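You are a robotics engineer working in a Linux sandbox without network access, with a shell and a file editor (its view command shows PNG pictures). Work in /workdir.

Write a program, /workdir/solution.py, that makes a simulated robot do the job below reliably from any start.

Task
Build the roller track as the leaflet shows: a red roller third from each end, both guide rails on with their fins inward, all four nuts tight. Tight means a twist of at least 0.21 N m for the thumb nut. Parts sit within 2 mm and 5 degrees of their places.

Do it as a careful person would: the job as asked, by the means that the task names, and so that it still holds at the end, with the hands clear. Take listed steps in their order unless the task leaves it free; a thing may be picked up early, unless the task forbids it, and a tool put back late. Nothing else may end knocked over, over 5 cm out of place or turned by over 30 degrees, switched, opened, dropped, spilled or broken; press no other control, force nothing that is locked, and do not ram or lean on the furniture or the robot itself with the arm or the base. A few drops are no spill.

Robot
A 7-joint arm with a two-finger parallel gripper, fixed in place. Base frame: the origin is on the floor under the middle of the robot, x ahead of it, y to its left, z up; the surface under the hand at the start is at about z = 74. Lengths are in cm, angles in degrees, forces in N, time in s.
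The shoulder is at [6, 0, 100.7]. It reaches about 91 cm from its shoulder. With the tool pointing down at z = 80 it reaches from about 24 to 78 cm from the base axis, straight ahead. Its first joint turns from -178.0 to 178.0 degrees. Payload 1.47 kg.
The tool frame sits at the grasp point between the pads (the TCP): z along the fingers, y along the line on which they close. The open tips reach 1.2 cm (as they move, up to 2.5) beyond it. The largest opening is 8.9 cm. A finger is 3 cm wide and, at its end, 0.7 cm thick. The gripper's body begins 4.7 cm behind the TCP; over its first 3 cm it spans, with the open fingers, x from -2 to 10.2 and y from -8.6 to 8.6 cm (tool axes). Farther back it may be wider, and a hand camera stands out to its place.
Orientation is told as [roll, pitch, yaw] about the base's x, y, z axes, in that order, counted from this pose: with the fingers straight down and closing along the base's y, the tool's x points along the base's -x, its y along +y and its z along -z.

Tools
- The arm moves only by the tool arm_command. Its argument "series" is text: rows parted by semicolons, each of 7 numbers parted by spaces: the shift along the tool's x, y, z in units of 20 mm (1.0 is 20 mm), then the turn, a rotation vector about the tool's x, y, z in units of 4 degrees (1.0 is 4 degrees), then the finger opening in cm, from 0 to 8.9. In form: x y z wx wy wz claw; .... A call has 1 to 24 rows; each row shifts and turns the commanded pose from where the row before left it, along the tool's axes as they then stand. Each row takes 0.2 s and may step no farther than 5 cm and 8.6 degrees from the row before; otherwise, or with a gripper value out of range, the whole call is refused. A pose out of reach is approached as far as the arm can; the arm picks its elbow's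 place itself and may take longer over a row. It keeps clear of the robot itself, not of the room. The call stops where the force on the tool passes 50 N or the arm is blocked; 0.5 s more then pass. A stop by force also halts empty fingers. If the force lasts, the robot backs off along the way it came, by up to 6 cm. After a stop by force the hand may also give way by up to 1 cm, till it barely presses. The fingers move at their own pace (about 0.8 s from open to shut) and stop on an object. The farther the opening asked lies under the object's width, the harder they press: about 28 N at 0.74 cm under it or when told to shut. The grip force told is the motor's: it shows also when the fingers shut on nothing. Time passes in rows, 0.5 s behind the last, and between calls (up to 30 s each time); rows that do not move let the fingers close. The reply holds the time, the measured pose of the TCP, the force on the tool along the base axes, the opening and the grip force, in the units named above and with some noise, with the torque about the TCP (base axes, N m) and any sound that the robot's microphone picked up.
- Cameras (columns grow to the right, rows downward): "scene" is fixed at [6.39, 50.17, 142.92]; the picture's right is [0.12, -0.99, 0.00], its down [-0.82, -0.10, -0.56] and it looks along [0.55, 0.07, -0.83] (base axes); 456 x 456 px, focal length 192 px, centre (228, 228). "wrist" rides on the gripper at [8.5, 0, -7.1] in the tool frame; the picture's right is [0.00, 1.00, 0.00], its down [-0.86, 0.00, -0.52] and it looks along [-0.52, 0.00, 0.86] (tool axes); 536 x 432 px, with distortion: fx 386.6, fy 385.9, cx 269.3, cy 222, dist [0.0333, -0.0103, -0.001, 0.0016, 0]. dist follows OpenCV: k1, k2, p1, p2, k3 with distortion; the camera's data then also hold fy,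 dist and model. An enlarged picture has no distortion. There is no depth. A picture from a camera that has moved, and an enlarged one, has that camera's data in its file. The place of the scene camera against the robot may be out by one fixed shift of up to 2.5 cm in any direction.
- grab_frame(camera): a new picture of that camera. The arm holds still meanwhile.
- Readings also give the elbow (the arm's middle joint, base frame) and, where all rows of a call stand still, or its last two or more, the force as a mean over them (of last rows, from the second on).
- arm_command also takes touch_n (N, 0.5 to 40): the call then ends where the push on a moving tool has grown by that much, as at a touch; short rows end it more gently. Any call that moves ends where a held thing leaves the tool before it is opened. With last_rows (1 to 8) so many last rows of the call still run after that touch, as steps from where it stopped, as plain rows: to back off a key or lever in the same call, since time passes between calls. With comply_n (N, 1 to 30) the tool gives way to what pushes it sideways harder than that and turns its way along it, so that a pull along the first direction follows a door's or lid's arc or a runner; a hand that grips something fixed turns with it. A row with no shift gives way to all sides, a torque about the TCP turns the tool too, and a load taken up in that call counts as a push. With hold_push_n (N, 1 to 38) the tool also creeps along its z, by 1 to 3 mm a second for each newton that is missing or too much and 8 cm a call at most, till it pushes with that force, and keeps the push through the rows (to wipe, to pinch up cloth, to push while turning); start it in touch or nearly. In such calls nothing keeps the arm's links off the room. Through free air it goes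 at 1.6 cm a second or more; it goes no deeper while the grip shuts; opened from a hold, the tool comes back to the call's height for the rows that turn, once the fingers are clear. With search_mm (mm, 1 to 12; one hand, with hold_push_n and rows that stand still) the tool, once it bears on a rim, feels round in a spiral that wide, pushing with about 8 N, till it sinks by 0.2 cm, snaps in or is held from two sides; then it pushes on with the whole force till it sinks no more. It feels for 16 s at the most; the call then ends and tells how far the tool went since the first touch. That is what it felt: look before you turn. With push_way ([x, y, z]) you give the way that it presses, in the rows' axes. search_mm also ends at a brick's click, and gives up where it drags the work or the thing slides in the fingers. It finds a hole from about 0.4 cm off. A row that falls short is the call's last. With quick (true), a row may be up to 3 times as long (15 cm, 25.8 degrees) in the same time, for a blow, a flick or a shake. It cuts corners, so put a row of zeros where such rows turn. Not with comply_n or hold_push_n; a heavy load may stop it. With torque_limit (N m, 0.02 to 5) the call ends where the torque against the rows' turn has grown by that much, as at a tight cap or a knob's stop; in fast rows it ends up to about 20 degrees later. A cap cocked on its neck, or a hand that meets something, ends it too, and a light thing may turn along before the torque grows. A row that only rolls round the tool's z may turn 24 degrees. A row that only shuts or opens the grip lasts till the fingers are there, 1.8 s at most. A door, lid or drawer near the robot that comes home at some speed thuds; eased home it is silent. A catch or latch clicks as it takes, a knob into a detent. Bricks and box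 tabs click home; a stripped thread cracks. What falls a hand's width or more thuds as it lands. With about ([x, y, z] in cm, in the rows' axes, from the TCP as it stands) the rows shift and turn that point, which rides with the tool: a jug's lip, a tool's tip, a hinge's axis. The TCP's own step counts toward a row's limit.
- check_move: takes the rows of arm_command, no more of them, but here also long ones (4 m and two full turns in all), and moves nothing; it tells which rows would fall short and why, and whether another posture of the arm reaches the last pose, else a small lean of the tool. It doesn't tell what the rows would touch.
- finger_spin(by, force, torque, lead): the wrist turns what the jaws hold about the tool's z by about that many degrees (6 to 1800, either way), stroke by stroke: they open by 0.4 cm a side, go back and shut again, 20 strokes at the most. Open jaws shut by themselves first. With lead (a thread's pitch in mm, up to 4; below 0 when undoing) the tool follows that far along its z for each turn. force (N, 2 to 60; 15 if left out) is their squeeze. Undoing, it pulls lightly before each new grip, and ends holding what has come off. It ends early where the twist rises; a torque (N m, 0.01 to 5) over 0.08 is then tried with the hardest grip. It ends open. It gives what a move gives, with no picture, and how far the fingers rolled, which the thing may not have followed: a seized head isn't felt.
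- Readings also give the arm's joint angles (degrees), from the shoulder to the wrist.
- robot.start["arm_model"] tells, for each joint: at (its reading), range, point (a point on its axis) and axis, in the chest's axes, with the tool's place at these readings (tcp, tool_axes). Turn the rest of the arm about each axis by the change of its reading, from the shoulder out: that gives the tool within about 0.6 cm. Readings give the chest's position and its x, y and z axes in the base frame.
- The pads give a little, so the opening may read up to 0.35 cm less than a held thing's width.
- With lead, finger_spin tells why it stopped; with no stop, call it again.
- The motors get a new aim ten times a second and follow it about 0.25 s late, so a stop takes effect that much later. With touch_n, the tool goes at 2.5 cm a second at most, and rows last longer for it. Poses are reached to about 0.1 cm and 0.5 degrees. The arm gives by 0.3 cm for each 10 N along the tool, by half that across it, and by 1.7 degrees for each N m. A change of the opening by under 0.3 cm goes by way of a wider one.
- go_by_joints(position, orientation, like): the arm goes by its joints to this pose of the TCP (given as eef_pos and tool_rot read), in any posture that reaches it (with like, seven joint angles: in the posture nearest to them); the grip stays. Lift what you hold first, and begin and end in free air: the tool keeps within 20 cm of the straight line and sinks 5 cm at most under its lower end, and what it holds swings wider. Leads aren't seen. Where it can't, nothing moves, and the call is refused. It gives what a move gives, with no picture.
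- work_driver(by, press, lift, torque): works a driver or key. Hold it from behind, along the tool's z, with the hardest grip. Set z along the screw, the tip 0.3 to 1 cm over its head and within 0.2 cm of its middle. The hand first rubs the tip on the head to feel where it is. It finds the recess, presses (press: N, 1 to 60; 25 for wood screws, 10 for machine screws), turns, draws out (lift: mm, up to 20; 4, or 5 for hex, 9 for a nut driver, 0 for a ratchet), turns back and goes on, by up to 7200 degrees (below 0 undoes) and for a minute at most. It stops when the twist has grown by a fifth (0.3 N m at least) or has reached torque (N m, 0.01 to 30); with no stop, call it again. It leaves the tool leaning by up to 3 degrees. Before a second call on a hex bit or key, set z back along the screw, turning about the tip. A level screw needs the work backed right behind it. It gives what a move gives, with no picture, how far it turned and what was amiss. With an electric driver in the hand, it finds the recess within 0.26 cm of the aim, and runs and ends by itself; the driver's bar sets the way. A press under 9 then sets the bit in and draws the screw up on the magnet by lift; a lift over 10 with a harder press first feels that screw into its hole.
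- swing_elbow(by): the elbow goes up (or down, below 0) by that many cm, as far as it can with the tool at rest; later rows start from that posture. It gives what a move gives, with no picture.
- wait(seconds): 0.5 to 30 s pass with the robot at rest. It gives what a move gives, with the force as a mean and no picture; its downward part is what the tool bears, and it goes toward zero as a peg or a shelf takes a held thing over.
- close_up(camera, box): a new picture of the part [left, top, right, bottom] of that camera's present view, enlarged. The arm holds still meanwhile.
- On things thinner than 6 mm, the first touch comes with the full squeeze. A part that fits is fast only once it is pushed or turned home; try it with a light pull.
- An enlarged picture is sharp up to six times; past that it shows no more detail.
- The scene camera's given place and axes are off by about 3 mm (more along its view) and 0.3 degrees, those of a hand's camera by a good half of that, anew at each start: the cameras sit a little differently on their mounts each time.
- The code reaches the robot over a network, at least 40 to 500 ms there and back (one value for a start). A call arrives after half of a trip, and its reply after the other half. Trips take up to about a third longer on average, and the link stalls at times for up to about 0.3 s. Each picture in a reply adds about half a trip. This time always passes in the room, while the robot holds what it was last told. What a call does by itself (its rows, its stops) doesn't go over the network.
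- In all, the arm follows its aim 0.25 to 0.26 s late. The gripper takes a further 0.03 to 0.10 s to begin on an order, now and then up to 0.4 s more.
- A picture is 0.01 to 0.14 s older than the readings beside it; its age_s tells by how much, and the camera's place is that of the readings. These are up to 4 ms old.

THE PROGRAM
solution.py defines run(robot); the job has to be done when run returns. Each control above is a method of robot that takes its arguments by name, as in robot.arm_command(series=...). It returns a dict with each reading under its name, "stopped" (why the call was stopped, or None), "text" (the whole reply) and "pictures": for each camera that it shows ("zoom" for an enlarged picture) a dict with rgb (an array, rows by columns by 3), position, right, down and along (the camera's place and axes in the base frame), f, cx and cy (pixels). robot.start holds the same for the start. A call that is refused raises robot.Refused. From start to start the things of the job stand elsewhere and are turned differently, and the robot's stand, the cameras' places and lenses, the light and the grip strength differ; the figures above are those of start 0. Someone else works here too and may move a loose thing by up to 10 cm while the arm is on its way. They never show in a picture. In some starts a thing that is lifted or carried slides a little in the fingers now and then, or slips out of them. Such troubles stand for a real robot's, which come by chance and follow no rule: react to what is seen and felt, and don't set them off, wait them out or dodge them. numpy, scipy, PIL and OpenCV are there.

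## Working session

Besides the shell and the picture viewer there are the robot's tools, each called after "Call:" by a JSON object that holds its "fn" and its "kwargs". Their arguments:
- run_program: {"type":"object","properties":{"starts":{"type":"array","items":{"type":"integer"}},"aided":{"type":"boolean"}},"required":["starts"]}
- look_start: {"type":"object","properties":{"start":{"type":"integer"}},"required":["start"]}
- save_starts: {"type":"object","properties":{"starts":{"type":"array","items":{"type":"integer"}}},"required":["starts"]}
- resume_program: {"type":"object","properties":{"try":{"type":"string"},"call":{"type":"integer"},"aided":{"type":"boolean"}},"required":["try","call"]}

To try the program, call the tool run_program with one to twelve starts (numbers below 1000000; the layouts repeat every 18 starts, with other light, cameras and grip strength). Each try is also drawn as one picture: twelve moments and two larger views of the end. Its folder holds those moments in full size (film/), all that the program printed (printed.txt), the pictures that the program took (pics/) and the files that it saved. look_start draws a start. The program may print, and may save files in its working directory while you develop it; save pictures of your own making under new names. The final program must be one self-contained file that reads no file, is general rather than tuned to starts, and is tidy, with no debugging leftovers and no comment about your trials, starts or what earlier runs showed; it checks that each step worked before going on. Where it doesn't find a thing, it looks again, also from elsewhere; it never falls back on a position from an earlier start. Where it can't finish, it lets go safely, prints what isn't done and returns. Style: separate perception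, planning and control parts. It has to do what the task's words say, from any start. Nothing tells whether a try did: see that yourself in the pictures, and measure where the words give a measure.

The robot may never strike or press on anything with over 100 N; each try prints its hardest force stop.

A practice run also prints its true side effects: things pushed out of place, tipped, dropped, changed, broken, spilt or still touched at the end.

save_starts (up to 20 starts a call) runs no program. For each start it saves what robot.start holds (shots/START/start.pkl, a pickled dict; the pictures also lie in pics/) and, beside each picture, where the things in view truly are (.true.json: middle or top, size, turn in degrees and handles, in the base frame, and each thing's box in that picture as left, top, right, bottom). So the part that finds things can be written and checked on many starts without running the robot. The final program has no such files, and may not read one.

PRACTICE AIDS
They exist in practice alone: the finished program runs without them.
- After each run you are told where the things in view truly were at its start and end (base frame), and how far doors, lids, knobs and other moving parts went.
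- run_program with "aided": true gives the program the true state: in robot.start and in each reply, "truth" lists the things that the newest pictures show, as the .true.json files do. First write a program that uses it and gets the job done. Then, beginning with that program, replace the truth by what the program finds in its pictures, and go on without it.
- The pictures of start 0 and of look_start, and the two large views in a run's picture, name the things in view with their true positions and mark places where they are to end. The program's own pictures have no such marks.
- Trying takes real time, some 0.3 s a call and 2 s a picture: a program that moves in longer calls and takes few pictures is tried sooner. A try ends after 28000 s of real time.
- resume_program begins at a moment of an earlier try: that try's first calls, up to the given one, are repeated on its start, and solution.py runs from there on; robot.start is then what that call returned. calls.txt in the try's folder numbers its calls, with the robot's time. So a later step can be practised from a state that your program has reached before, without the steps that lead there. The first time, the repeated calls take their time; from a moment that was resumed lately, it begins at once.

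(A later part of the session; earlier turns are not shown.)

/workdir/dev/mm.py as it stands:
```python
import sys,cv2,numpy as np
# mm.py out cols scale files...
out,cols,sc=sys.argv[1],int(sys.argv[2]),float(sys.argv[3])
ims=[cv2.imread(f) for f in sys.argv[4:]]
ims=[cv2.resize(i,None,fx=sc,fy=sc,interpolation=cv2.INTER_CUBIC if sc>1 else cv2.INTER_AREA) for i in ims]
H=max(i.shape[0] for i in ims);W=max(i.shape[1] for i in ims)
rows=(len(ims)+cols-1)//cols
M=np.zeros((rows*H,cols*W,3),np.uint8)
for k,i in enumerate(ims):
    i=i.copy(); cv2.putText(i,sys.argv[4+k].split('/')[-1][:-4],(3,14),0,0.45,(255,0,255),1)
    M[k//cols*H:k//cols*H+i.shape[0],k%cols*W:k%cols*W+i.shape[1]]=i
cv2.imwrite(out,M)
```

```bash
cd /workdir/dev; L=../runs/011_start17/log.txt; grep '^#' $L | head -1; for n in roll pitch; do echo $n; grep "^# $n" $L | python3 -c "
import sys,re
i=5 if '$n'=='roll' else 4
print(' '.join('%s>%s'%(v[0],v[i+1]) for v in [re.findall(r'-?[\d.]+',l) for l in sys.stdin]))"; done; grep '^# y' $L | cut -c1-110; echo x; grep "^# x" $L | python3 -c "
import sys,re
print(' '.join('%s>%s'%(v[0],v[1]) for v in [re.findall(r'-?[\d.]+',l) for l in sys.stdin]))"; tail -12 $L | cut -c1-250;  python3 mm.py v.png 2 1 $(ls ../runs/011_start17/pics/*.png | tail -4)
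```

```text
# [45.777, 38.733, 73.998] Fit(values=array([-0.1304715 , -0.15232201, -0.05673688, -0.47742068,  0.07458041,  0.16132098,  0.05960589, -0.04190196, -0.16698013,  0.42089452]), support=np.float64(0.9361389052383755), error=0.29234260022020525)
roll
0.0>0.1 0.06>0.1 0.12>0.1 0.18>0.1 0.24>0.1 0.3>0.1 0.36>0.1 0.42>0.1 0.48>0.6 0.54>0.6 0.6>0.6 0.66>0.6 0.72>0.6 0.78>0.6 0.84>0.6 0.78>0.6 0.72>0.6 0.66>0.6 0.6>0.6 0.54>0.5 0.48>0.6 0.42>0.6 0.36>0.6 0.3>0.5 0.24>0.0 0.18>0.0 0.12>0.0 0.06>0.0 0.0>0.0 -0.06>0.0 -0.12>0.0 -0.18>0.0 -0.24>-0.3 -0.3>-0.5 -0.36>-0.5 -0.42>-0.5
pitch
0.0>0.0 0.06>0.1 0.12>0.1 0.18>0.1 0.24>0.0 0.3>0.5 0.36>0.5 0.42>0.5 0.48>0.5 0.54>0.5 0.6>0.5 0.66>0.5 0.72>0.5 0.78>0.5 0.84>0.5 0.78>0.5 0.72>0.5 0.66>0.5 0.6>0.5 0.54>0.5 0.48>0.5 0.42>0.5 0.36>0.5 0.3>0.5 0.24>0.5 0.18>0.5 0.12>0.0 0.06>0.1 0.0>0.1 -0.06>0.1 -0.12>0.1 -0.18>0.1 -0.24>-0.2 -0.3>-0.2 -0.36>-0.2 -0.42>-0.2
# y 0.0 [0.0, -0.05, 0.02] [0.2, 0.1, 0.0] [34.7, 24.8, 10.7, 106.3, -5.6, 49.3, 2.9]
# y 0.02 [-0.01, -0.06, -0.0] [0.2, 0.1, 0.1] [34.7, 24.8, 10.7, 106.3, -5.6, 49.3, 2.9]
# y 0.04 [-0.01, -0.06, 0.01] [0.2, 0.1, 0.1] [34.7, 24.8, 10.7, 106.3, -5.6, 49.3, 2.9]
# y 0.06 [-0.01, -0.06, 0.01] [0.2, 0.1, 0.1] [34.7, 24.8, 10.7, 106.3, -5.6, 49.3, 2.9]
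# y 0.08 [-0.06, 0.02, -0.01] [0.2, 0.1, 0.1] [34.6, 24.7, 10.6, 106.5, -5.6, 49.3, 2.8]
# y 0.1 [-0.05, 0.01, -0.0] [0.2, 0.1, 0.1] [34.6, 24.7, 10.6, 106.5, -5.6, 49.3, 2.8]
# y 0.12 [-0.05, 0.01, -0.0] [0.2, 0.1, 0.1] [34.6, 24.7, 10.6, 106.4, -5.6, 49.3, 2.8]
# y 0.14 [0.03, 0.06, -0.0] [0.2, 0.0, 0.1] [34.6, 24.9, 10.6, 106.2, -5.6, 49.4, 2.7]
# y 0.16 [0.04, 0.05, -0.02] [0.2, 0.1, 0.1] [34.6, 24.9, 10.6, 106.2, -5.6, 49.3, 2.7]
# y 0.18 [0.04, 0.05, -0.01] [0.2, 0.1, 0.1] [34.6, 24.9, 10.6, 106.2, -5.6, 49.3, 2.7]
# y 0.2 [0.04, 0.05, -0.01] [0.2, 0.1, 0.1] [34.6, 24.9, 10.6, 106.2, -5.6, 49.3, 2.7]
# y 0.22 [-0.02, 0.18, -0.03] [0.2, 0.1, 0.1] [34.5, 24.8, 10.6, 106.3, -5.6, 49.3, 2.6]
# y 0.24 [0.06, 0.22, -0.01] [0.2, 0.0, 0.1] [34.5, 25.0, 10.6, 106.1, -5.6, 49.4, 2.6]
# y 0.26 [0.07, 0.22, -0.03] [0.2, 0.1, 0.1] [34.5, 24.9, 10.6, 106.1, -5.6, 49.4, 2.6]
# y 0.28 [0.06, 0.21, -0.03] [0.2, 0.1, 0.1] [34.5, 25.0, 10.6, 106.1, -5.6, 49.4, 2.6]
# y 0.26 [0.01, 0.3, 0.1] [0.2, 0.1, 0.1] [34.4, 25.0, 10.6, 106.3, -5.6, 49.2, 2.5]
# y 0.24 [-0.04, 0.24, 0.07] [0.2, 0.1, 0.0] [34.4, 24.8, 10.6, 106.5, -5.6, 49.1, 2.6]
# y 0.22 [-0.01, 0.15, 0.08] [0.2, 0.1, 0.1] [34.5, 24.9, 10.6, 106.4, -5.6, 49.2, 2.7]
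# y 0.2 [-0.01, 0.15, 0.08] [0.2, 0.1, 0.1] [34.5, 24.9, 10.6, 106.4, -5.6, 49.2, 2.7]
# y 0.18 [-0.01, 0.16, -0.0] [0.2, 0.1, 0.1] [34.5, 24.8, 10.6, 106.4, -5.6, 49.3, 2.6]
# y 0.16 [-0.06, -0.01, -0.14] [0.2, 0.1, 0.0] [34.6, 24.6, 10.7, 106.4, -5.6, 49.4, 2.8]
# y 0.14 [0.06, 0.06, -0.09] [0.2, 0.1, 0.1] [34.5, 24.8, 10.7, 106.2, -5.6, 49.4, 2.8]
# y 0.12 [0.09, 0.08, -0.07] [0.2, 0.0, 0.1] [34.5, 25.0, 10.6, 106.0, -5.6, 49.5, 2.7]
# y 0.1 [0.15, 0.01, -0.04] [0.2, 0.1, 0.0] [34.6, 25.1, 10.7, 105.9, -5.7, 49.5, 2.8]
# y 0.08 [0.11, 0.1, -0.04] [0.2, 0.1, 0.1] [34.5, 25.0, 10.6, 106.0, -5.6, 49.5, 2.7]
# y 0.06 [0.03, 0.05, -0.06] [0.2, 0.1, 0.0] [34.5, 24.8, 10.7, 106.3, -5.6, 49.4, 2.8]
# y 0.04 [0.03, 0.05, -0.04] [0.2, 0.1, 0.1] [34.5, 24.8, 10.7, 106.3, -5.6, 49.4, 2.8]
# y 0.02 [0.05, -0.05, -0.06] [0.2, 0.1, 0.0] [34.6, 24.9, 10.7, 106.1, -5.7, 49.4, 2.9]
# y 0.0 [0.05, -0.03, -0.07] [0.2, 0.1, 0.1] [34.6, 24.9, 10.7, 106.1, -5.7, 49.4, 2.9]
# y -0.02 [-0.06, 0.02, -0.07] [0.2, 0.1, 0.1] [34.6, 24.6, 10.7, 106.5, -5.6, 49.3, 2.8]
# y -0.04 [-0.06, 0.01, -0.05] [0.2, 0.1, 0.1] [34.6, 24.7, 10.7, 106.5, -5.6, 49.3, 2.8]
# y -0.06 [-0.02, -0.1, -0.06] [0.2, 0.1, 0.0] [34.7, 24.8, 10.7, 106.4, -5.6, 49.3, 2.9]
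# y -0.08 [-0.03, -0.09, -0.07] [0.2, 0.1, 0.1] [34.6, 24.7, 10.7, 106.4, -5.6, 49.3, 2.9]
# y -0.1 [-0.03, -0.09, -0.07] [0.2, 0.1, 0.1] [34.6, 24.7, 10.7, 106.4, -5.6, 49.3, 2.9]
# y -0.12 [-0.02, -0.09, -0.07] [0.2, 0.1, 0.1] [34.6, 24.7, 10.7, 106.4, -5.6, 49.3, 2.9]
# y -0.14 [-0.04, -0.1, 0.05] [0.2, 0.0, 0.1] [34.7, 24.9, 10.7, 106.4, -5.7, 49.2, 2.9]
x
0.0>-0.0 0.02>0.05 0.04>0.15 0.06>0.18 0.08>0.18 0.1>0.18 0.12>0.18 0.14>0.18 0.16>0.18 0.18>0.18 0.2>0.18 0.22>0.28 0.24>0.25 0.26>0.25 0.28>0.33 0.26>0.31 0.24>0.32 0.22>0.27 0.2>0.28 0.18>0.2 0.16>0.21 0.14>0.21 0.12>0.15 0.1>0.15 0.08>0.15 0.06>0.06 0.04>0.05 0.02>0.01 0.0>0.02 -0.02>0.02 -0.04>0.02 -0.06>0.02 -0.08>-0.08 -0.1>-0.13 -0.12>-0.12 -0.14>-0.12
162 wait 1 {'seconds': 0.5} t 183.5 [52.95, 49.87, 88.55] [0.3, -0.2, -134.8] F [0.0, -1.1, -0.2] T [-0.01, 0.03, -0.01] g 8.89 0.0 J [42, 51, 10, 56, -8, 74, 5]  {'mean force': [-0.07, -0.3, -0.57]}
163 grab_frame {'camera': 'wrist'} 
164 arm_co 5  t 185.8 [51.93, 48.55, 81.85] [0.1, -0.2, -134.9] F [0.7, 0.4, -0.5] T [0.02, 0.01, -0.02] g 0.03 18.1 J [40, 49, 10, 69, -8, 62, 6]  {'mean force': [-0.04, -0.06, -0.11]}
165 arm_co 2  t 187.1 [51.72, 48.48, 77.69] [0.1, -0.2, -134.9] F [-0.7, 0.1, -0.3] T [-0.02, 0.05, -0.03] g 0.03 18.2 J [40, 52, 9, 72, -9, 57, 6]  
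166 arm_co 7 {'touch_n': 3} t 189.4 [51.64, 48.5, 76.94] [0.1, -0.2, -134.9] F [-0.9, 0.0, 0.0] T [0.01, 0.02, 0.0] g 0.03 18.6 J [41, 53, 9, 72, -9, 56, 6] stopped in row 7: the force on the tool changed by as much as was asked; the commanded pos 
167 grab_frame {'camera': 'wrist'} 
168 arm_co 13 {'hold_push_n': 6} t 193.3 [53.7, 50.62, 76.92] [0.1, -0.1, -134.9] F [-1.7, -2.6, 6.9] T [-0.05, 0.05, 0.03] g 0.03 19.0 J [42, 61, 9, 57, -9, 63, 5]  
169 grab_frame {'camera': 'wrist'} 
170 arm_co 2  t 195.0 [53.87, 50.67, 82.61] [0.0, -0.2, -134.9] F [0.0, 0.3, 0.2] T [-0.02, -0.01, -0.02] g 0.03 17.9 J [42, 57, 9, 54, -8, 70, 5]  
171 arm_co 2  t 196.4 [53.24, 49.82, 87.96] [-0.2, 0.2, -134.8] F [0.0, -0.6, -0.6] T [0.02, -0.01, 0.0] g 8.89 0.2 J [41, 51, 10, 56, -8, 73, 5]  
172 wait 1 {'seconds': 0.5} t 197.7 [53.26, 49.83, 87.93] [-0.1, 0.2, -134.8] F [0.0, 0.3, 0.1] T [0.02, 0.0, -0.02] g 8.89 0.1 J [41, 51, 10, 56, -8, 73, 5]  {'mean force': [-0.04, 0.1, 0.22]}
173 grab_frame {'camera': 'wrist'} 
```

View /workdir/dev/v.png

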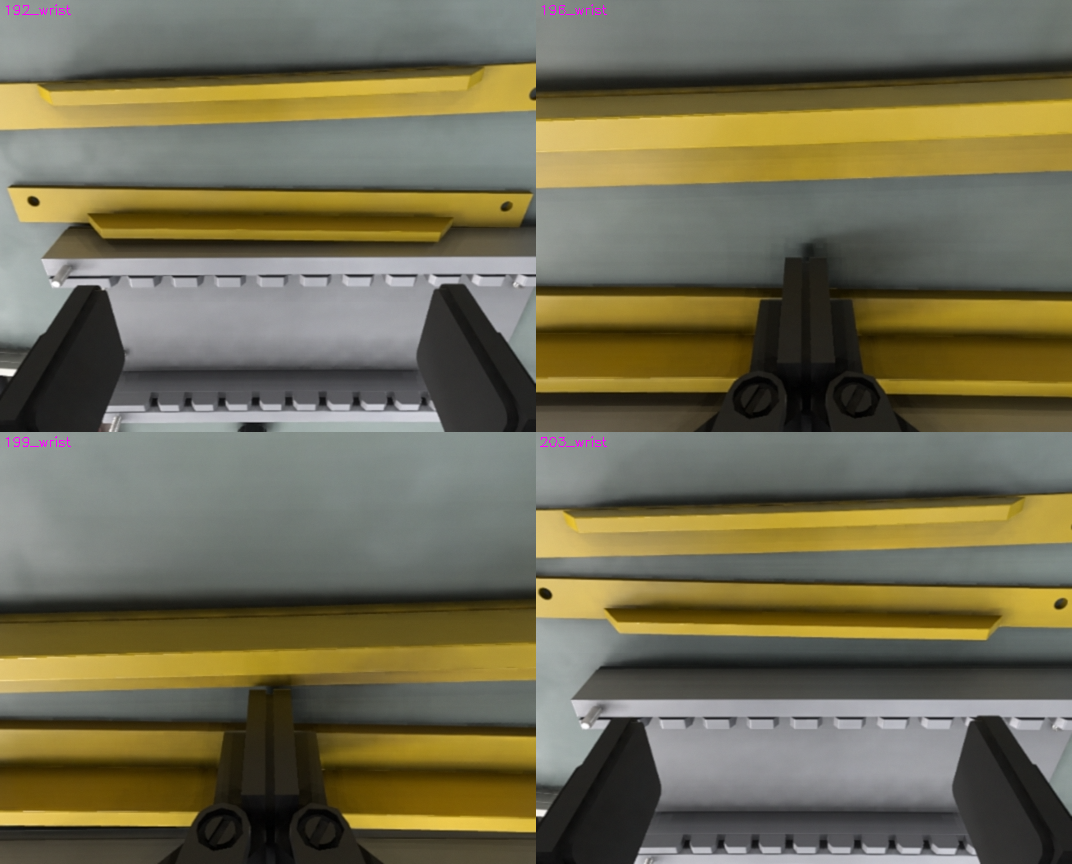

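```bash
cd /workdir/dev; ls -la . src; cat build.sh; cat src/p1_base.py
```

```text
.:
total 11940
drwxr-xr-x 4 agent agent    4096 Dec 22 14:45 .
drwxr-xr-x 8 agent agent    4096 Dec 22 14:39 ..
-rw-r--r-- 1 agent agent    2896 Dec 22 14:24 ba0.py
-rwxr-xr-x 1 agent agent     173 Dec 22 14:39 build.sh
-rw-r--r-- 1 agent agent     176 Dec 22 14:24 c2.npy
-rw-r--r-- 1 agent agent    1377 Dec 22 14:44 common.py
-rw-r--r-- 1 agent agent    1771 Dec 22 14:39 devfoot.py
-rw-r--r-- 1 agent agent    3038 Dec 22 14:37 frames.pkl
-rw-r--r-- 1 agent agent     975 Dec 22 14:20 geo.py
-rw-r--r-- 1 agent agent    3059 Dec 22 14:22 lib0.py
-rw-r--r-- 1 agent agent 2847373 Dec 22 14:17 m_scene0.png
-rw-r--r-- 1 agent agent 2860287 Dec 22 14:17 m_scene1.png
-rw-r--r-- 1 agent agent 2779749 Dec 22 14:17 m_wrist0.png
-rw-r--r-- 1 agent agent 2749835 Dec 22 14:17 m_wrist1.png
-rw-r--r-- 1 agent agent     607 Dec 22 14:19 mm.py
-rw-r--r-- 1 agent agent    1213 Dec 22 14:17 mont.py
-rw-r--r-- 1 agent agent    1356 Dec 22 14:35 ortho0.py
drwxr-xr-x 2 agent agent    4096 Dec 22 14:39 src
drwxr-xr-x 2 agent agent    4096 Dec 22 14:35 survey
-rw-r--r-- 1 agent agent    1736 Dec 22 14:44 t_cal.py
-rw-r--r-- 1 agent agent     538 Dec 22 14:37 t_frame.py
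-rw-r--r-- 1 agent agent  899231 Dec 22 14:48 v.png
-rw-r--r-- 1 agent agent    1429 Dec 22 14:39 x_cal.py
-rw-r--r-- 1 agent agent    1588 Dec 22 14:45 x_q.py

src:
total 36
drwxr-xr-x 2 agent agent  4096 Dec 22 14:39 .
drwxr-xr-x 4 agent agent  4096 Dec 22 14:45 ..
-rw-r--r-- 1 agent agent  4215 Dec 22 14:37 p1_base.py
-rw-r--r-- 1 agent agent 11654 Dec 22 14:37 p2_percep.py
-rw-r--r-- 1 agent agent   905 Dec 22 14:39 p3_plan.py
-rw-r--r-- 1 agent agent  3410 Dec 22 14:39 p4_control.py
#!/bin/bash
# build.sh [experiment file] : core + experiment + recorder
cd /workdir/dev
cat src/p*.py $1 devfoot.py > ../solution.py && python3 -m py_compile ../solution.py
"""Builds the roller track: red rollers, black rollers, guide rails, thumb nuts.

Lengths are in cm, angles in degrees, forces in N.  A pose is a 4 x 4 matrix.
Every part has its own axes: x along its length, z up.
"""
from collections import namedtuple

import cv2
import numpy as np
from scipy import fft
from scipy.optimize import least_squares
from scipy.spatial.transform import Rotation

# =============================================================================
# Dimensions
# =============================================================================

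BENCH_Z = 74.0                     # first guess; measured along with the frame

# Frame: origin on the bench under its middle.
FRAME_HALF_LENGTH = 15.8
FRAME_TOP = 3.6
FRAME_FLOOR = 0.4
COMB_INNER, COMB_OUTER = 5.8, 6.5
WALL_INNER, WALL_OUTER = 6.75, 8.0
SLOT_X = (np.arange(10) - 4.5) * 2.6
SLOT_HALF_MOUTH = 0.64
RED_SLOTS = (2, 7)
SEAT_Z = 2.9                       # axis of a roller that lies in its slots
STUD_X, STUD_Y, STUD_TOP = 14.5, 7.3, 5.0

# Roller: origin in its middle.
ROLLER_RADIUS = 0.7
ROLLER_HALF_BODY = 5.65
ROLLER_HALF_LENGTH = 6.45
ROLLER_CHAMFER = 0.15
REST_Z = 1.6                       # axis of a roller that lies in a rest

# Rail: origin on the underside, midway between the holes; the fin is at +y.
RAIL_HALF_LENGTH = 15.8
RAIL_BACK, RAIL_FRONT = -0.9, 1.5
RAIL_THICKNESS = 0.45
RAIL_HOLE_RADIUS = 0.36
FIN_THICKNESS = 0.65
FIN_Y = RAIL_FRONT - FIN_THICKNESS / 2
FIN_TOP = 2.3
FIN_HALF_FOOT, FIN_HALF_TOP = 11.45, 9.9

# Thumb nut: origin in the middle of the underside.
NUT_RADIUS = 1.4
NUT_HEIGHT = 1.4
THREAD_PITCH_MM = 1.0

# Hand.
OPEN = 8.9
FINGER_HALF_WIDTH = 1.5
FINGER_THICKNESS = 0.7
TIP = 2.5                          # how far nearly shut fingers reach past the TCP
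HAND_DOWN = np.diag([-1.0, 1.0, -1.0])


# =============================================================================
# Geometry
# =============================================================================

def pose(position=(0, 0, 0), rotation=np.eye(3)):
    matrix = np.eye(4)
    matrix[:3, :3], matrix[:3, 3] = rotation, position
    return matrix


def turn(axis, degrees):
    return Rotation.from_euler(axis, degrees, degrees=True).as_matrix()


def flat_pose(x, y, z, yaw):
    return pose((x, y, z), turn("z", yaw))


def small_pose(vector):
    """The pose of a shift (three numbers) and a rotation vector (three more)."""
    return pose(vector[:3], Rotation.from_rotvec(vector[3:], degrees=True).as_matrix())


def shifted(matrix, shift):
    """The pose moved along the base's axes."""
    return pose(shift) @ matrix


def raised(matrix, height):
    return shifted(matrix, (0, 0, height))


def apply(matrix, points):
    return np.asarray(points, float) @ matrix[:3, :3].T + matrix[:3, 3]


def inverse(matrix):
    return pose(-matrix[:3, :3].T @ matrix[:3, 3], matrix[:3, :3].T)


def rotation_vector(rotation):
    return Rotation.from_matrix(rotation).as_rotvec(degrees=True)


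def heading(vector):
    return np.degrees(np.arctan2(vector[1], vector[0]))


def wrap(degrees, period=360.0):
    return (degrees + period / 2) % period - period / 2


def spacing(a, b):
    """The level distance between two poses."""
    return np.linalg.norm(a[:2, 3] - b[:2, 3])


def box(xs, ys, zs):
    return np.array([(x, y, z) for x in xs for y in ys for z in zs], float)


def ring(radius, count=48):
    angles = np.arange(count) * 2 * np.pi / count
    return radius * np.c_[np.cos(angles), np.sin(angles)]


def tip_reach(gap):
    """How far the fingertips reach past the TCP at this opening."""
    return np.interp(gap, [0, 3.6, 5.0, 7.0, OPEN], [TIP, TIP - 0.03, 2.3, 1.85, 1.23])


def finger_solids(gap):
    """Convex pieces that enclose both fingers, in the tool's axes."""
    tip, solids = tip_reach(gap), []
    for side in (-1, 1):
        face = side * gap / 2
        solids += [box((-FINGER_HALF_WIDTH, FINGER_HALF_WIDTH), (face, face + side * FINGER_THICKNESS), (tip, tip - 3.9)),
                   box((-0.9, 0.9), (face + side * 0.3, face + side * 1.4), (tip - 1.3, tip - 4.5)),
                   box((-1.2, 1.2), (face + side * 0.3, face + side * 2.0), (tip - 3.4, tip - 5.5))]
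    return solids
```

```bash
cd /workdir/dev; cat src/p2_percep.py
```

```text
# =============================================================================
# Perception
# =============================================================================

def camera_pose(picture):
    left, _, right = np.linalg.svd(np.array([picture["right"], picture["down"], picture["along"]], float).T)
    return pose(picture["position"], left @ right)


class View:
    """A picture of the hand camera, with the camera's pose and the hand's state."""

    def __init__(self, picture, camera, tool, gap):
        self.rgb = picture["rgb"].astype(np.float32)
        self.height, self.width = self.rgb.shape[:2]
        self.focal = np.array([picture["f"], picture.get("fy", picture["f"])], float)
        self.centre = np.array([picture["cx"], picture["cy"]], float)
        self.distortion = np.array(picture.get("dist", np.zeros(5)), float)
        self.camera, self.tool = camera, tool
        self.clear = np.ones((self.height, self.width), np.uint8)
        self.hide([apply(tool, solid) for solid in finger_solids(gap)], 0.012)

    def hide(self, solids, margin):
        """Leaves out what lies behind these solids, and an angle (radians) round them."""
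        mask = np.zeros_like(self.clear)
        for solid in solids:
            cv2.fillConvexPoly(mask, cv2.convexHull(np.int32(np.round(self.project(solid)))), 1)
        size = 2 * int(margin * self.focal[0]) + 1
        self.clear = self.clear & (1 - cv2.dilate(mask, np.ones((size, size), np.uint8)))

    def project(self, points, camera=None):
        local = apply(inverse(self.camera if camera is None else camera), points)
        depth = np.maximum(local[..., 2], 0.5)
        x, y = local[..., 0] / depth, local[..., 1] / depth
        k1, k2, p1, p2, k3 = self.distortion
        r2 = np.minimum(x * x + y * y, 2.0)
        gain = 1 + r2 * (k1 + r2 * (k2 + r2 * k3))
        bent = np.stack([x * gain + 2 * p1 * x * y + p2 * (r2 + 2 * x * x),
                         y * gain + 2 * p2 * x * y + p1 * (r2 + 2 * y * y)], axis=-1)
        return bent * self.focal + self.centre

    def sample(self, image, pixels):
        """The image's values at a two-dimensional array of pixel positions."""
        return cv2.remap(image, np.float32(pixels), None, cv2.INTER_LINEAR, borderValue=0)

    def sees(self, pixels):
        pixels = np.asarray(pixels)
        u, v = np.round(pixels[..., 0]).astype(int), np.round(pixels[..., 1]).astype(int)
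        inside = (u >= 1) & (u < self.width - 1) & (v >= 1) & (v < self.height - 1)
        return inside & (self.clear[np.where(inside, v, 0), np.where(inside, u, 0)] > 0)

    def brightness(self):
        return np.log(self.rgb.mean(axis=2) + 12)


class Plan:
    """A level grid in the base frame, on which views are redrawn as seen from above."""

    def __init__(self, low, high, z, cell):
        self.low, self.z, self.cell = np.array(low, float), z, cell
        xs, ys = (np.arange(a, b, cell) for a, b in zip(low, high))
        self.points = np.stack([*np.meshgrid(xs, ys), np.full((len(ys), len(xs)), z)], axis=-1)

    @classmethod
    def under(cls, views, z, cell, limit=60.0):
        """The grid that covers what these views show at height z."""
        corners = []
        for view in views:
            pixels = np.array([(u, v) for u in (0, view.width) for v in (0, view.height)])
            rays = np.c_[(pixels - view.centre) / view.focal, np.ones(4)] @ view.camera[:3, :3].T
            run = (view.camera[2, 3] - z) / np.maximum(-rays[:, 2:], 0.05) * rays[:, :2]
            corners += list(view.camera[:2, 3] + np.clip(run, -limit, limit))
        return cls(np.min(corners, axis=0), np.max(corners, axis=0), z, cell)

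    def redraw(self, view, image):
        """The image on the grid, and where the view shows the grid."""
        pixels = view.project(self.points)
        return view.sample(image, pixels), view.sees(pixels)

    def place(self, column, row):
        return self.low + self.cell * np.array([column, row])


# ---- Fitting models to edges -------------------------------------------------

Edges = namedtuple("Edges", "points tangents inward")
Edges.__doc__ = "Points on a model's edges, the edges' directions, and directions towards their marked side."
Fit = namedtuple("Fit", "values support error")
Fit.__doc__ = "Fitted values, the share of visible edge points that were found, and their spread in pixels."


def polygon_edges(polygons, step=0.25):
    """Edge points round level polygons whose corners run anticlockwise."""
    points, tangents = [], []
    for polygon in polygons:
        for a, b in zip(polygon, np.roll(polygon, -1, axis=0)):
            length = np.linalg.norm(b - a)
            count = max(1, round(length / step))
            shares = (np.arange(count) + 1) / (count + 1)
            points += list(a + shares[:, None] * (b - a))
            tangents += [(b - a) / length] * count
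    tangents = np.array(tangents)
    return Edges(np.array(points), tangents, np.cross((0, 0, 1), tangents))


def rectangle(x0, x1, y0, y1, z):
    (x0, x1), (y0, y1) = sorted((x0, x1)), sorted((y0, y1))
    return np.array([(x0, y0, z), (x1, y0, z), (x1, y1, z), (x0, y1, z)], float)


def find_edges(view, image, edges, placement, camera, reach, least):
    """Searches across the projected edges for steps at which the image rises towards the marked side.

    Returns the points found, their pixels, the edges' normals there, their weights, and how many were in view.
    """
    pixels, ahead, aside = (view.project(apply(placement, edges.points + 0.01 * way), camera)
                            for way in (0, edges.tangents, edges.inward))
    along = (ahead - pixels) / np.maximum(np.linalg.norm(ahead - pixels, axis=1, keepdims=True), 1e-9)
    normals = along[:, ::-1] * (-1, 1)
    normals *= np.sign(np.sum(normals * (aside - pixels), axis=1, keepdims=True))
    shown = view.sees(pixels) & view.sees(pixels + 3 * normals) & view.sees(pixels - 3 * normals)
    points, pixels, along, normals = edges.points[shown], pixels[shown], along[shown], normals[shown]
    if not len(points):
        return points, pixels, normals, np.zeros(0), 0
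    offsets = np.arange(-reach - 3, reach + 3.01, 0.5)
    line = pixels[:, None] + offsets[None, :, None] * normals[:, None]
    profile = np.mean([view.sample(image, line + k * along[:, None]) for k in (-1, 0, 1)], axis=0)
    taps = np.arange(-3, 3.01, 0.5)
    kernel = taps * np.exp(-taps ** 2 / 1.6)
    rise = cv2.filter2D(profile, -1, np.float32(2 * kernel / np.abs(kernel).sum())[None])
    peaks = (rise >= np.roll(rise, 1, axis=1)) & (rise > np.roll(rise, -1, axis=1))
    usable = peaks & (np.abs(offsets) <= reach) & view.sees(line - 2 * normals[:, None]) \
        & view.sees(line + 2 * normals[:, None])
    merit = np.where(usable, rise * np.exp(-(offsets / reach) ** 2), 0)
    rows, best = np.arange(len(points)), np.clip(merit.argmax(axis=1), 1, len(offsets) - 2)
    before, top, after = (rise[rows, best + k] for k in (-1, 0, 1))
    offset = offsets[best] + 0.25 * (before - after) / np.minimum(before - 2 * top + after, -1e-9)
    found = (merit.max(axis=1) > 0) & (top > least)
    weights = np.sqrt(np.minimum(top[found] / (4 * least), 1))
    return points[found], (pixels + offset[:, None] * normals)[found], normals[found], weights, len(points)


def fit_edges(views, images, model, locate, spread, reaches, least):
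    """Fits a model to the edges in several views.

    model(view, placement) gives the model's Edges, and locate(values, view) its placement and the camera's pose.
    The values start at zero and are expected within `spread`; `reaches` are the search widths in pixels, by round.
    """
    spread = np.array(spread, float)
    values = np.zeros(len(spread))
    for reach in reaches:
        matches = []
        for view, image in zip(views, images):
            placement, camera = locate(values, view)
            matches.append(find_edges(view, image, model(view, placement), placement, camera, reach, least))

        def misses(trial):
            result = []
            for view, (points, pixels, normals, weights, _) in zip(views, matches):
                placement, camera = locate(trial, view)
                result.append(weights * np.sum((view.project(apply(placement, points), camera) - pixels) * normals, 1))
            return np.concatenate(result)

        scale = max(0.5, reach / 5)
        for _ in range(6):
            miss = misses(values)
            slopes = np.array([(misses(values + 1e-3 * unit) - miss) / 1e-3 for unit in np.eye(len(values))]).T
            trust = 1 / (1 + (miss / scale) ** 2) / scale ** 2
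            values = values - np.linalg.solve(slopes.T @ (trust[:, None] * slopes) + np.diag(spread ** -2.0),
                                              slopes.T @ (trust * miss) + values / spread ** 2)
    miss = np.abs(misses(values))
    close = miss < 1.2
    error = float(np.sqrt(np.mean(miss[close] ** 2))) if close.any() else np.inf
    return Fit(values, close.sum() / max(sum(match[4] for match in matches), 20), error)


# ---- The frame ---------------------------------------------------------------

def frame_edges():
    """The outlines of the walls' and the teeth's top faces."""
    ends = np.r_[-FRAME_HALF_LENGTH, np.c_[SLOT_X - SLOT_HALF_MOUTH, SLOT_X + SLOT_HALF_MOUTH].ravel(),
                 FRAME_HALF_LENGTH].reshape(-1, 2)
    faces = []
    for side in (-1, 1):
        faces.append(rectangle(-FRAME_HALF_LENGTH, FRAME_HALF_LENGTH, side * WALL_INNER, side * WALL_OUTER, FRAME_TOP))
        faces += [rectangle(a, b, side * COMB_INNER, side * COMB_OUTER, FRAME_TOP) for a, b in ends]
    return polygon_edges(faces)


def frame_candidates(views, count=4):
    """Poses at which the frame's outline best matches the edges seen at the height of its top."""
    plan = Plan.under(views, BENCH_Z + FRAME_TOP, 0.2)
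    total, seen = 0, 0
    for view in views:
        image, shown = plan.redraw(view, view.brightness())
        shown = cv2.erode(np.uint8(shown), np.ones((5, 5), np.uint8))
        slope = cv2.Sobel(image, -1, 1, 0) + 1j * cv2.Sobel(image, -1, 0, 1)
        total, seen = total + shown * slope / (np.abs(slope) + 0.25), seen + shown
    field = fft.fft2(np.complex64(total / np.maximum(seen, 1)), [fft.next_fast_len(n + 90) for n in seen.shape])
    edges, matches = frame_edges(), []
    weights = np.where(np.abs(edges.tangents[:, 1]) > 0.5, 3.0, 1.0)
    for yaw in np.arange(0, 180, 1.5):
        rotation = turn("z", yaw)
        cells = np.round(edges.points @ rotation.T / plan.cell).astype(int)
        inward = edges.inward @ rotation.T
        pattern = np.zeros(field.shape, np.complex64)
        np.add.at(pattern, (cells[:, 1], cells[:, 0]), weights * (inward[:, 0] + 1j * inward[:, 1]))
        score = fft.ifft2(field * np.conj(fft.fft2(pattern))).real
        row, column = np.unravel_index(score.argmax(), score.shape)
        matches.append((score[row, column], flat_pose(*plan.place(column, row), BENCH_Z, yaw)))
    return [match[1] for match in sorted(matches, key=lambda match: -match[0])[:count]]


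def fit_frame(views, frame, reaches, mount_spread=1e-4):
    """Refines the frame's pose and, with views from several sides, the error of the camera's mount."""
    edges = frame_edges()

    def locate(values, view):
        return frame @ flat_pose(*values[:4]), view.camera @ small_pose(values[4:])

    fit = fit_edges(views, [view.brightness() for view in views], lambda view, placement: edges, locate,
                    [1, 1, 0.3, 3] + [mount_spread] * 6, reaches, 0.03)
    return locate(fit.values, views[0])[0], small_pose(fit.values[4:]), fit
```

```bash
cd /workdir/dev; cat src/p3_plan.py src/p4_control.py devfoot.py common.py mm.py; cat x_q.py
```

```text
# =============================================================================
# Planning
# =============================================================================

SHOULDER = np.array([6.0, 0.0, 100.7])


def hand_rotation(camera_heading, lean=0.0):
    """The hand with its camera on the side of that heading, and its fingers leaning out towards it."""
    return turn("z", camera_heading + 180) @ turn("y", lean) @ HAND_DOWN


def bearing(point):
    return heading(point[:2] - SHOULDER[:2])


def camera_aimed_at(point, distance, rotation, mount):
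    """The tool pose that puts the point in the middle of the picture."""
    return pose(point - rotation @ apply(mount, (0, 0, distance)), rotation)


def survey_pose(azimuth):
    return pose(SHOULDER + turn("z", azimuth) @ (47, 0, 12), hand_rotation(azimuth, 38))


def upright_posture(azimuth):
    return [azimuth, -20, 0, 120, 0, 50, 0]


# =============================================================================
# Control
# =============================================================================

class Arm:
    """Moves the hand between poses in the base frame and takes pictures."""

    def __init__(self, robot):
        self.robot = robot
        self.opening = OPEN
        self.correction = np.eye(4)
        self._read(robot.start)
        self.aim = self.tool.copy()
        self.mount = inverse(self.tool) @ camera_pose(robot.start["pictures"]["wrist"])

    def _read(self, reply):
        self.reply = reply
        self.tool = pose(reply["eef_pos"], turn("xyz", reply["tool_rot"]) @ HAND_DOWN)
        self.gap, self.joints = reply["finger_gap"], reply["joint angles"]
        self.force = np.array(reply["force"])
        self.stopped = reply["stopped"]

    def _track(self, reply, aim):
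        """Keeps the commanded pose, which the robot does not report, in step with the readings."""
        self._read(reply)
        miss = inverse(aim) @ self.tool
        miss = np.r_[miss[:3, 3], rotation_vector(miss[:3, :3])]
        if self.stopped or np.linalg.norm(miss[:3]) > 0.8 or np.linalg.norm(miss[3:]) > 2.0:
            self.aim = self.tool.copy()
            return False
        self.aim = aim
        return True

    def _rows(self, start, goal, step):
        """Rows along the straight line, each with the pose that it leads to."""
        shift = goal[:3, 3] - start[:3, 3]
        spin = rotation_vector(start[:3, :3].T @ goal[:3, :3])
        count = int(np.ceil(max(np.linalg.norm(shift) / step, np.linalg.norm(spin) / 8.0, 1e-6)))
        rows, here = [], start
        for _ in range(count):
            move = np.r_[here[:3, :3].T @ shift, spin] / count
            here = here @ small_pose(move)
            rows.append((np.r_[move[:3] / 2, move[3:] / 4, self.opening], here))
        return rows

    def move(self, *goals, opening=None, step=4.0, rest=0, **options):
        """Goes straight from goal to goal; tells whether it got to the last."""
        if opening is not None:
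            self.opening = opening
        rows, here = [], self.aim
        for goal in goals:
            rows += self._rows(here, goal, step)
            here = goal
        rows += self._rows(here, here, step) * rest
        for first in range(0, len(rows), 24):
            batch = rows[first:first + 24]
            series = "; ".join(" ".join(f"{number:.5f}" for number in row) for row, _ in batch)
            if not self._track(self.robot.arm_command(series=series, **options), batch[-1][1]):
                return False
        return True

    def grip(self, opening):
        self.move(self.aim, opening=opening)

    def wait(self, seconds=0.5):
        self._read(self.robot.wait(seconds=seconds))

    def swing(self, goal, posture):
        """Goes to the goal by the joints, in the posture nearest to the given one."""
        angles = Rotation.from_matrix(goal[:3, :3] @ HAND_DOWN).as_euler("xyz", degrees=True)
        reply = self.robot.go_by_joints(position=goal[:3, 3].tolist(), orientation=angles.tolist(), like=list(posture))
        return self._track(reply, goal)

    def _view(self, picture):
        return View(picture, camera_pose(picture) @ self.correction, self.tool, self.gap)

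    def look(self):
        return self._view(self.robot.grab_frame(camera="wrist")["pictures"]["wrist"])


# ---- development recorder ----
import pickle as _pk, time as _time
class _Rec:
    def __init__(s,robot):
        s.r=robot; s.start=robot.start; s.Refused=robot.Refused; s.n=0; s.log=open('log.txt','w'); s.last=robot.start; s.pics=[]
    def note(s,*a):
        print('#',*[np.round(x,3).tolist() if isinstance(x,(np.ndarray,float)) else x for x in a],file=s.log,flush=True)
    def __getattr__(s,name):
        f=getattr(s.r,name)
        def g(**k):
            s.n+=1
            try: r=f(**k)
            except s.Refused as e:
                print(s.n,name,'REFUSED',e,file=s.log,flush=True); raise
            kk={a:b for a,b in k.items() if a!='series'}
            if 'eef_pos' in r:
                s.last={a:b for a,b in r.items() if a not in('truth','pictures')}
                extra={a:b for a,b in r.items() if a not in ('truth','pictures','text','t','eef_pos','tool_rot','force','ft_torque','finger_gap','finger_force','joint angles','elbow','chest position','chest axes','stopped',"joints allow a turn about the tool's z of") and not a.startswith('stopped in')}
                print(s.n,name[:6],len(k.get('series','').split(';')),kk or '','t',r['t'],r['eef_pos'],r['tool_rot'],'F',r['force'],'T',r['ft_torque'],'g',r['finger_gap'],r['finger_force'],'J',[round(x) for x in r['joint angles']],(r['stopped'] or '')[:90],extra or '',file=s.log,flush=True)
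            else: print(s.n,name,kk,'' if r.get('pictures') else r['text'],file=s.log,flush=True)
            for p in r.get('pictures',{}).values():
                _pk.dump(dict(pic=p,read=s.last,n=s.n),open('p%04d.pkl'%s.n,'wb'))
            return r
        return g
_run=run
def run(robot):
    global REC
    REC=_Rec(robot); np.set_printoptions(suppress=True,linewidth=200)
    _run(REC)
import pickle,sys,glob,time,json
exec(''.join(open(f).read() for f in sorted(glob.glob('/workdir/dev/src/p*.py'))))
def mkview(s):
    r=s['read']; tool=pose(r['eef_pos'],Rotation.from_euler('xyz',r['tool_rot'],degrees=True).as_matrix()@HAND_DOWN)
    return View(s['pic'],camera_pose(s['pic']),tool,r['finger_gap'])
def survey(i): return [mkview(s) for s in pickle.load(open(f'/workdir/dev/survey/{i}.pkl','rb'))]
def truth(i):
    T={}
    for s in pickle.load(open(f'/workdir/dev/survey/{i}.pkl','rb')):
        for t in s['truth']: T[(t['name'],tuple(t['centre']))]=t
    return list(T.values())
def draw(view,pts,sc=1,im=None,col=(255,0,255),camera=None):
    if im is None: im=cv2.resize(np.uint8(view.rgb[:,:,::-1]),None,fx=sc,fy=sc,interpolation=cv2.INTER_CUBIC)
    for u,v in (view.project(pts,camera)+.5)*sc-.5:
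        if 0<=u<im.shape[1]-1 and 0<=v<im.shape[0]-1: im[int(round(v)),int(round(u))]=col
    return im
def tile(ims,cols,out='/workdir/dev/v.png'):
    H=max(i.shape[0] for i in ims);W=max(i.shape[1] for i in ims)
    M=np.zeros(((len(ims)+cols-1)//cols*H,cols*W,3),np.uint8)
    for k,i in enumerate(ims): M[k//cols*H:k//cols*H+i.shape[0],k%cols*W:k%cols*W+i.shape[1]]=i
    cv2.imwrite(out,M)
np.set_printoptions(suppress=True,linewidth=200)
def pics(run): return [pickle.load(open(f,'rb')) for f in sorted(glob.glob(f'/workdir/runs/{run}/p0*.pkl'))]
import sys,cv2,numpy as np
# mm.py out cols scale files...
out,cols,sc=sys.argv[1],int(sys.argv[2]),float(sys.argv[3])
ims=[cv2.imread(f) for f in sys.argv[4:]]
ims=[cv2.resize(i,None,fx=sc,fy=sc,interpolation=cv2.INTER_CUBIC if sc>1 else cv2.INTER_AREA) for i in ims]
H=max(i.shape[0] for i in ims);W=max(i.shape[1] for i in ims)
rows=(len(ims)+cols-1)//cols
M=np.zeros((rows*H,cols*W,3),np.uint8)
for k,i in enumerate(ims):
    i=i.copy(); cv2.putText(i,sys.argv[4+k].split('/')[-1][:-4],(3,14),0,0.45,(255,0,255),1)
    M[k//cols*H:k//cols*H+i.shape[0],k%cols*W:k%cols*W+i.shape[1]]=i
cv2.imwrite(out,M)

def run(robot):
    arm=Arm(robot)
    arm.swing(survey_pose(40),upright_posture(40)); arm.wait()
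    V=[arm.look()]
    frame,_,fit=fit_frame(V,frame_candidates(V)[0],[4,2,1.5])
    if frame[:2,1]@(frame[:2,3]-SHOULDER[:2])<0: frame=frame@flat_pose(0,0,0,180)
    az=heading(frame[:,1]); V=[]
    for h,lean,d in [(0,25,32),(80,0,28),(0,0,28),(-80,0,28)]:
        arm.move(camera_aimed_at(apply(frame,(0,3,FRAME_TOP)),d,hand_rotation(az+h,lean),arm.mount)); arm.wait(); V.append(arm.look())
    frame,arm.correction,fit=fit_frame(V,frame,[10,5,2,1.5],0.25); REC.note(frame[:3,3],fit)
    goal=pose(apply(frame,(0,0,10)),hand_rotation(az)); arm.move(goal)
    for name,vec in [('roll',[0,0,0,0,0,.06]),('y',[0,.02,0,0,0,0]),('x',[.02,0,0,0,0,0]),('pitch',[0,0,0,0,.06,0])]:
        for k in list(range(0,14))+list(range(14,-8,-1)):
            arm.move(goal@small_pose(np.array(vec)*k)); m=inverse(goal)@arm.tool
            REC.note(name,round(k*max(vec),2),m[:3,3].round(2),rotation_vector(m[:3,:3]).round(1),arm.joints)
    arm.move(camera_aimed_at(apply(frame,(-2.8,9,1)),24,hand_rotation(az,0),arm.mount)); arm.wait(); arm.look()
    top=pose(apply(frame,(-2.8,11.0,8)),hand_rotation(az))
    arm.move(top,opening=0.0,rest=3)
    arm.move(raised(top,-4.3))
    arm.move(raised(top,-5.6),step=0.2,touch_n=3); arm.look()
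    arm.move(shifted(arm.aim,frame[:3,1]*3),step=0.25,hold_push_n=6); arm.aim=arm.tool.copy(); arm.look()
    arm.move(raised(arm.aim,6))
    arm.move(camera_aimed_at(apply(frame,(-2.8,9,1)),24,hand_rotation(az,0),arm.mount),opening=OPEN); arm.wait(); arm.look()
```

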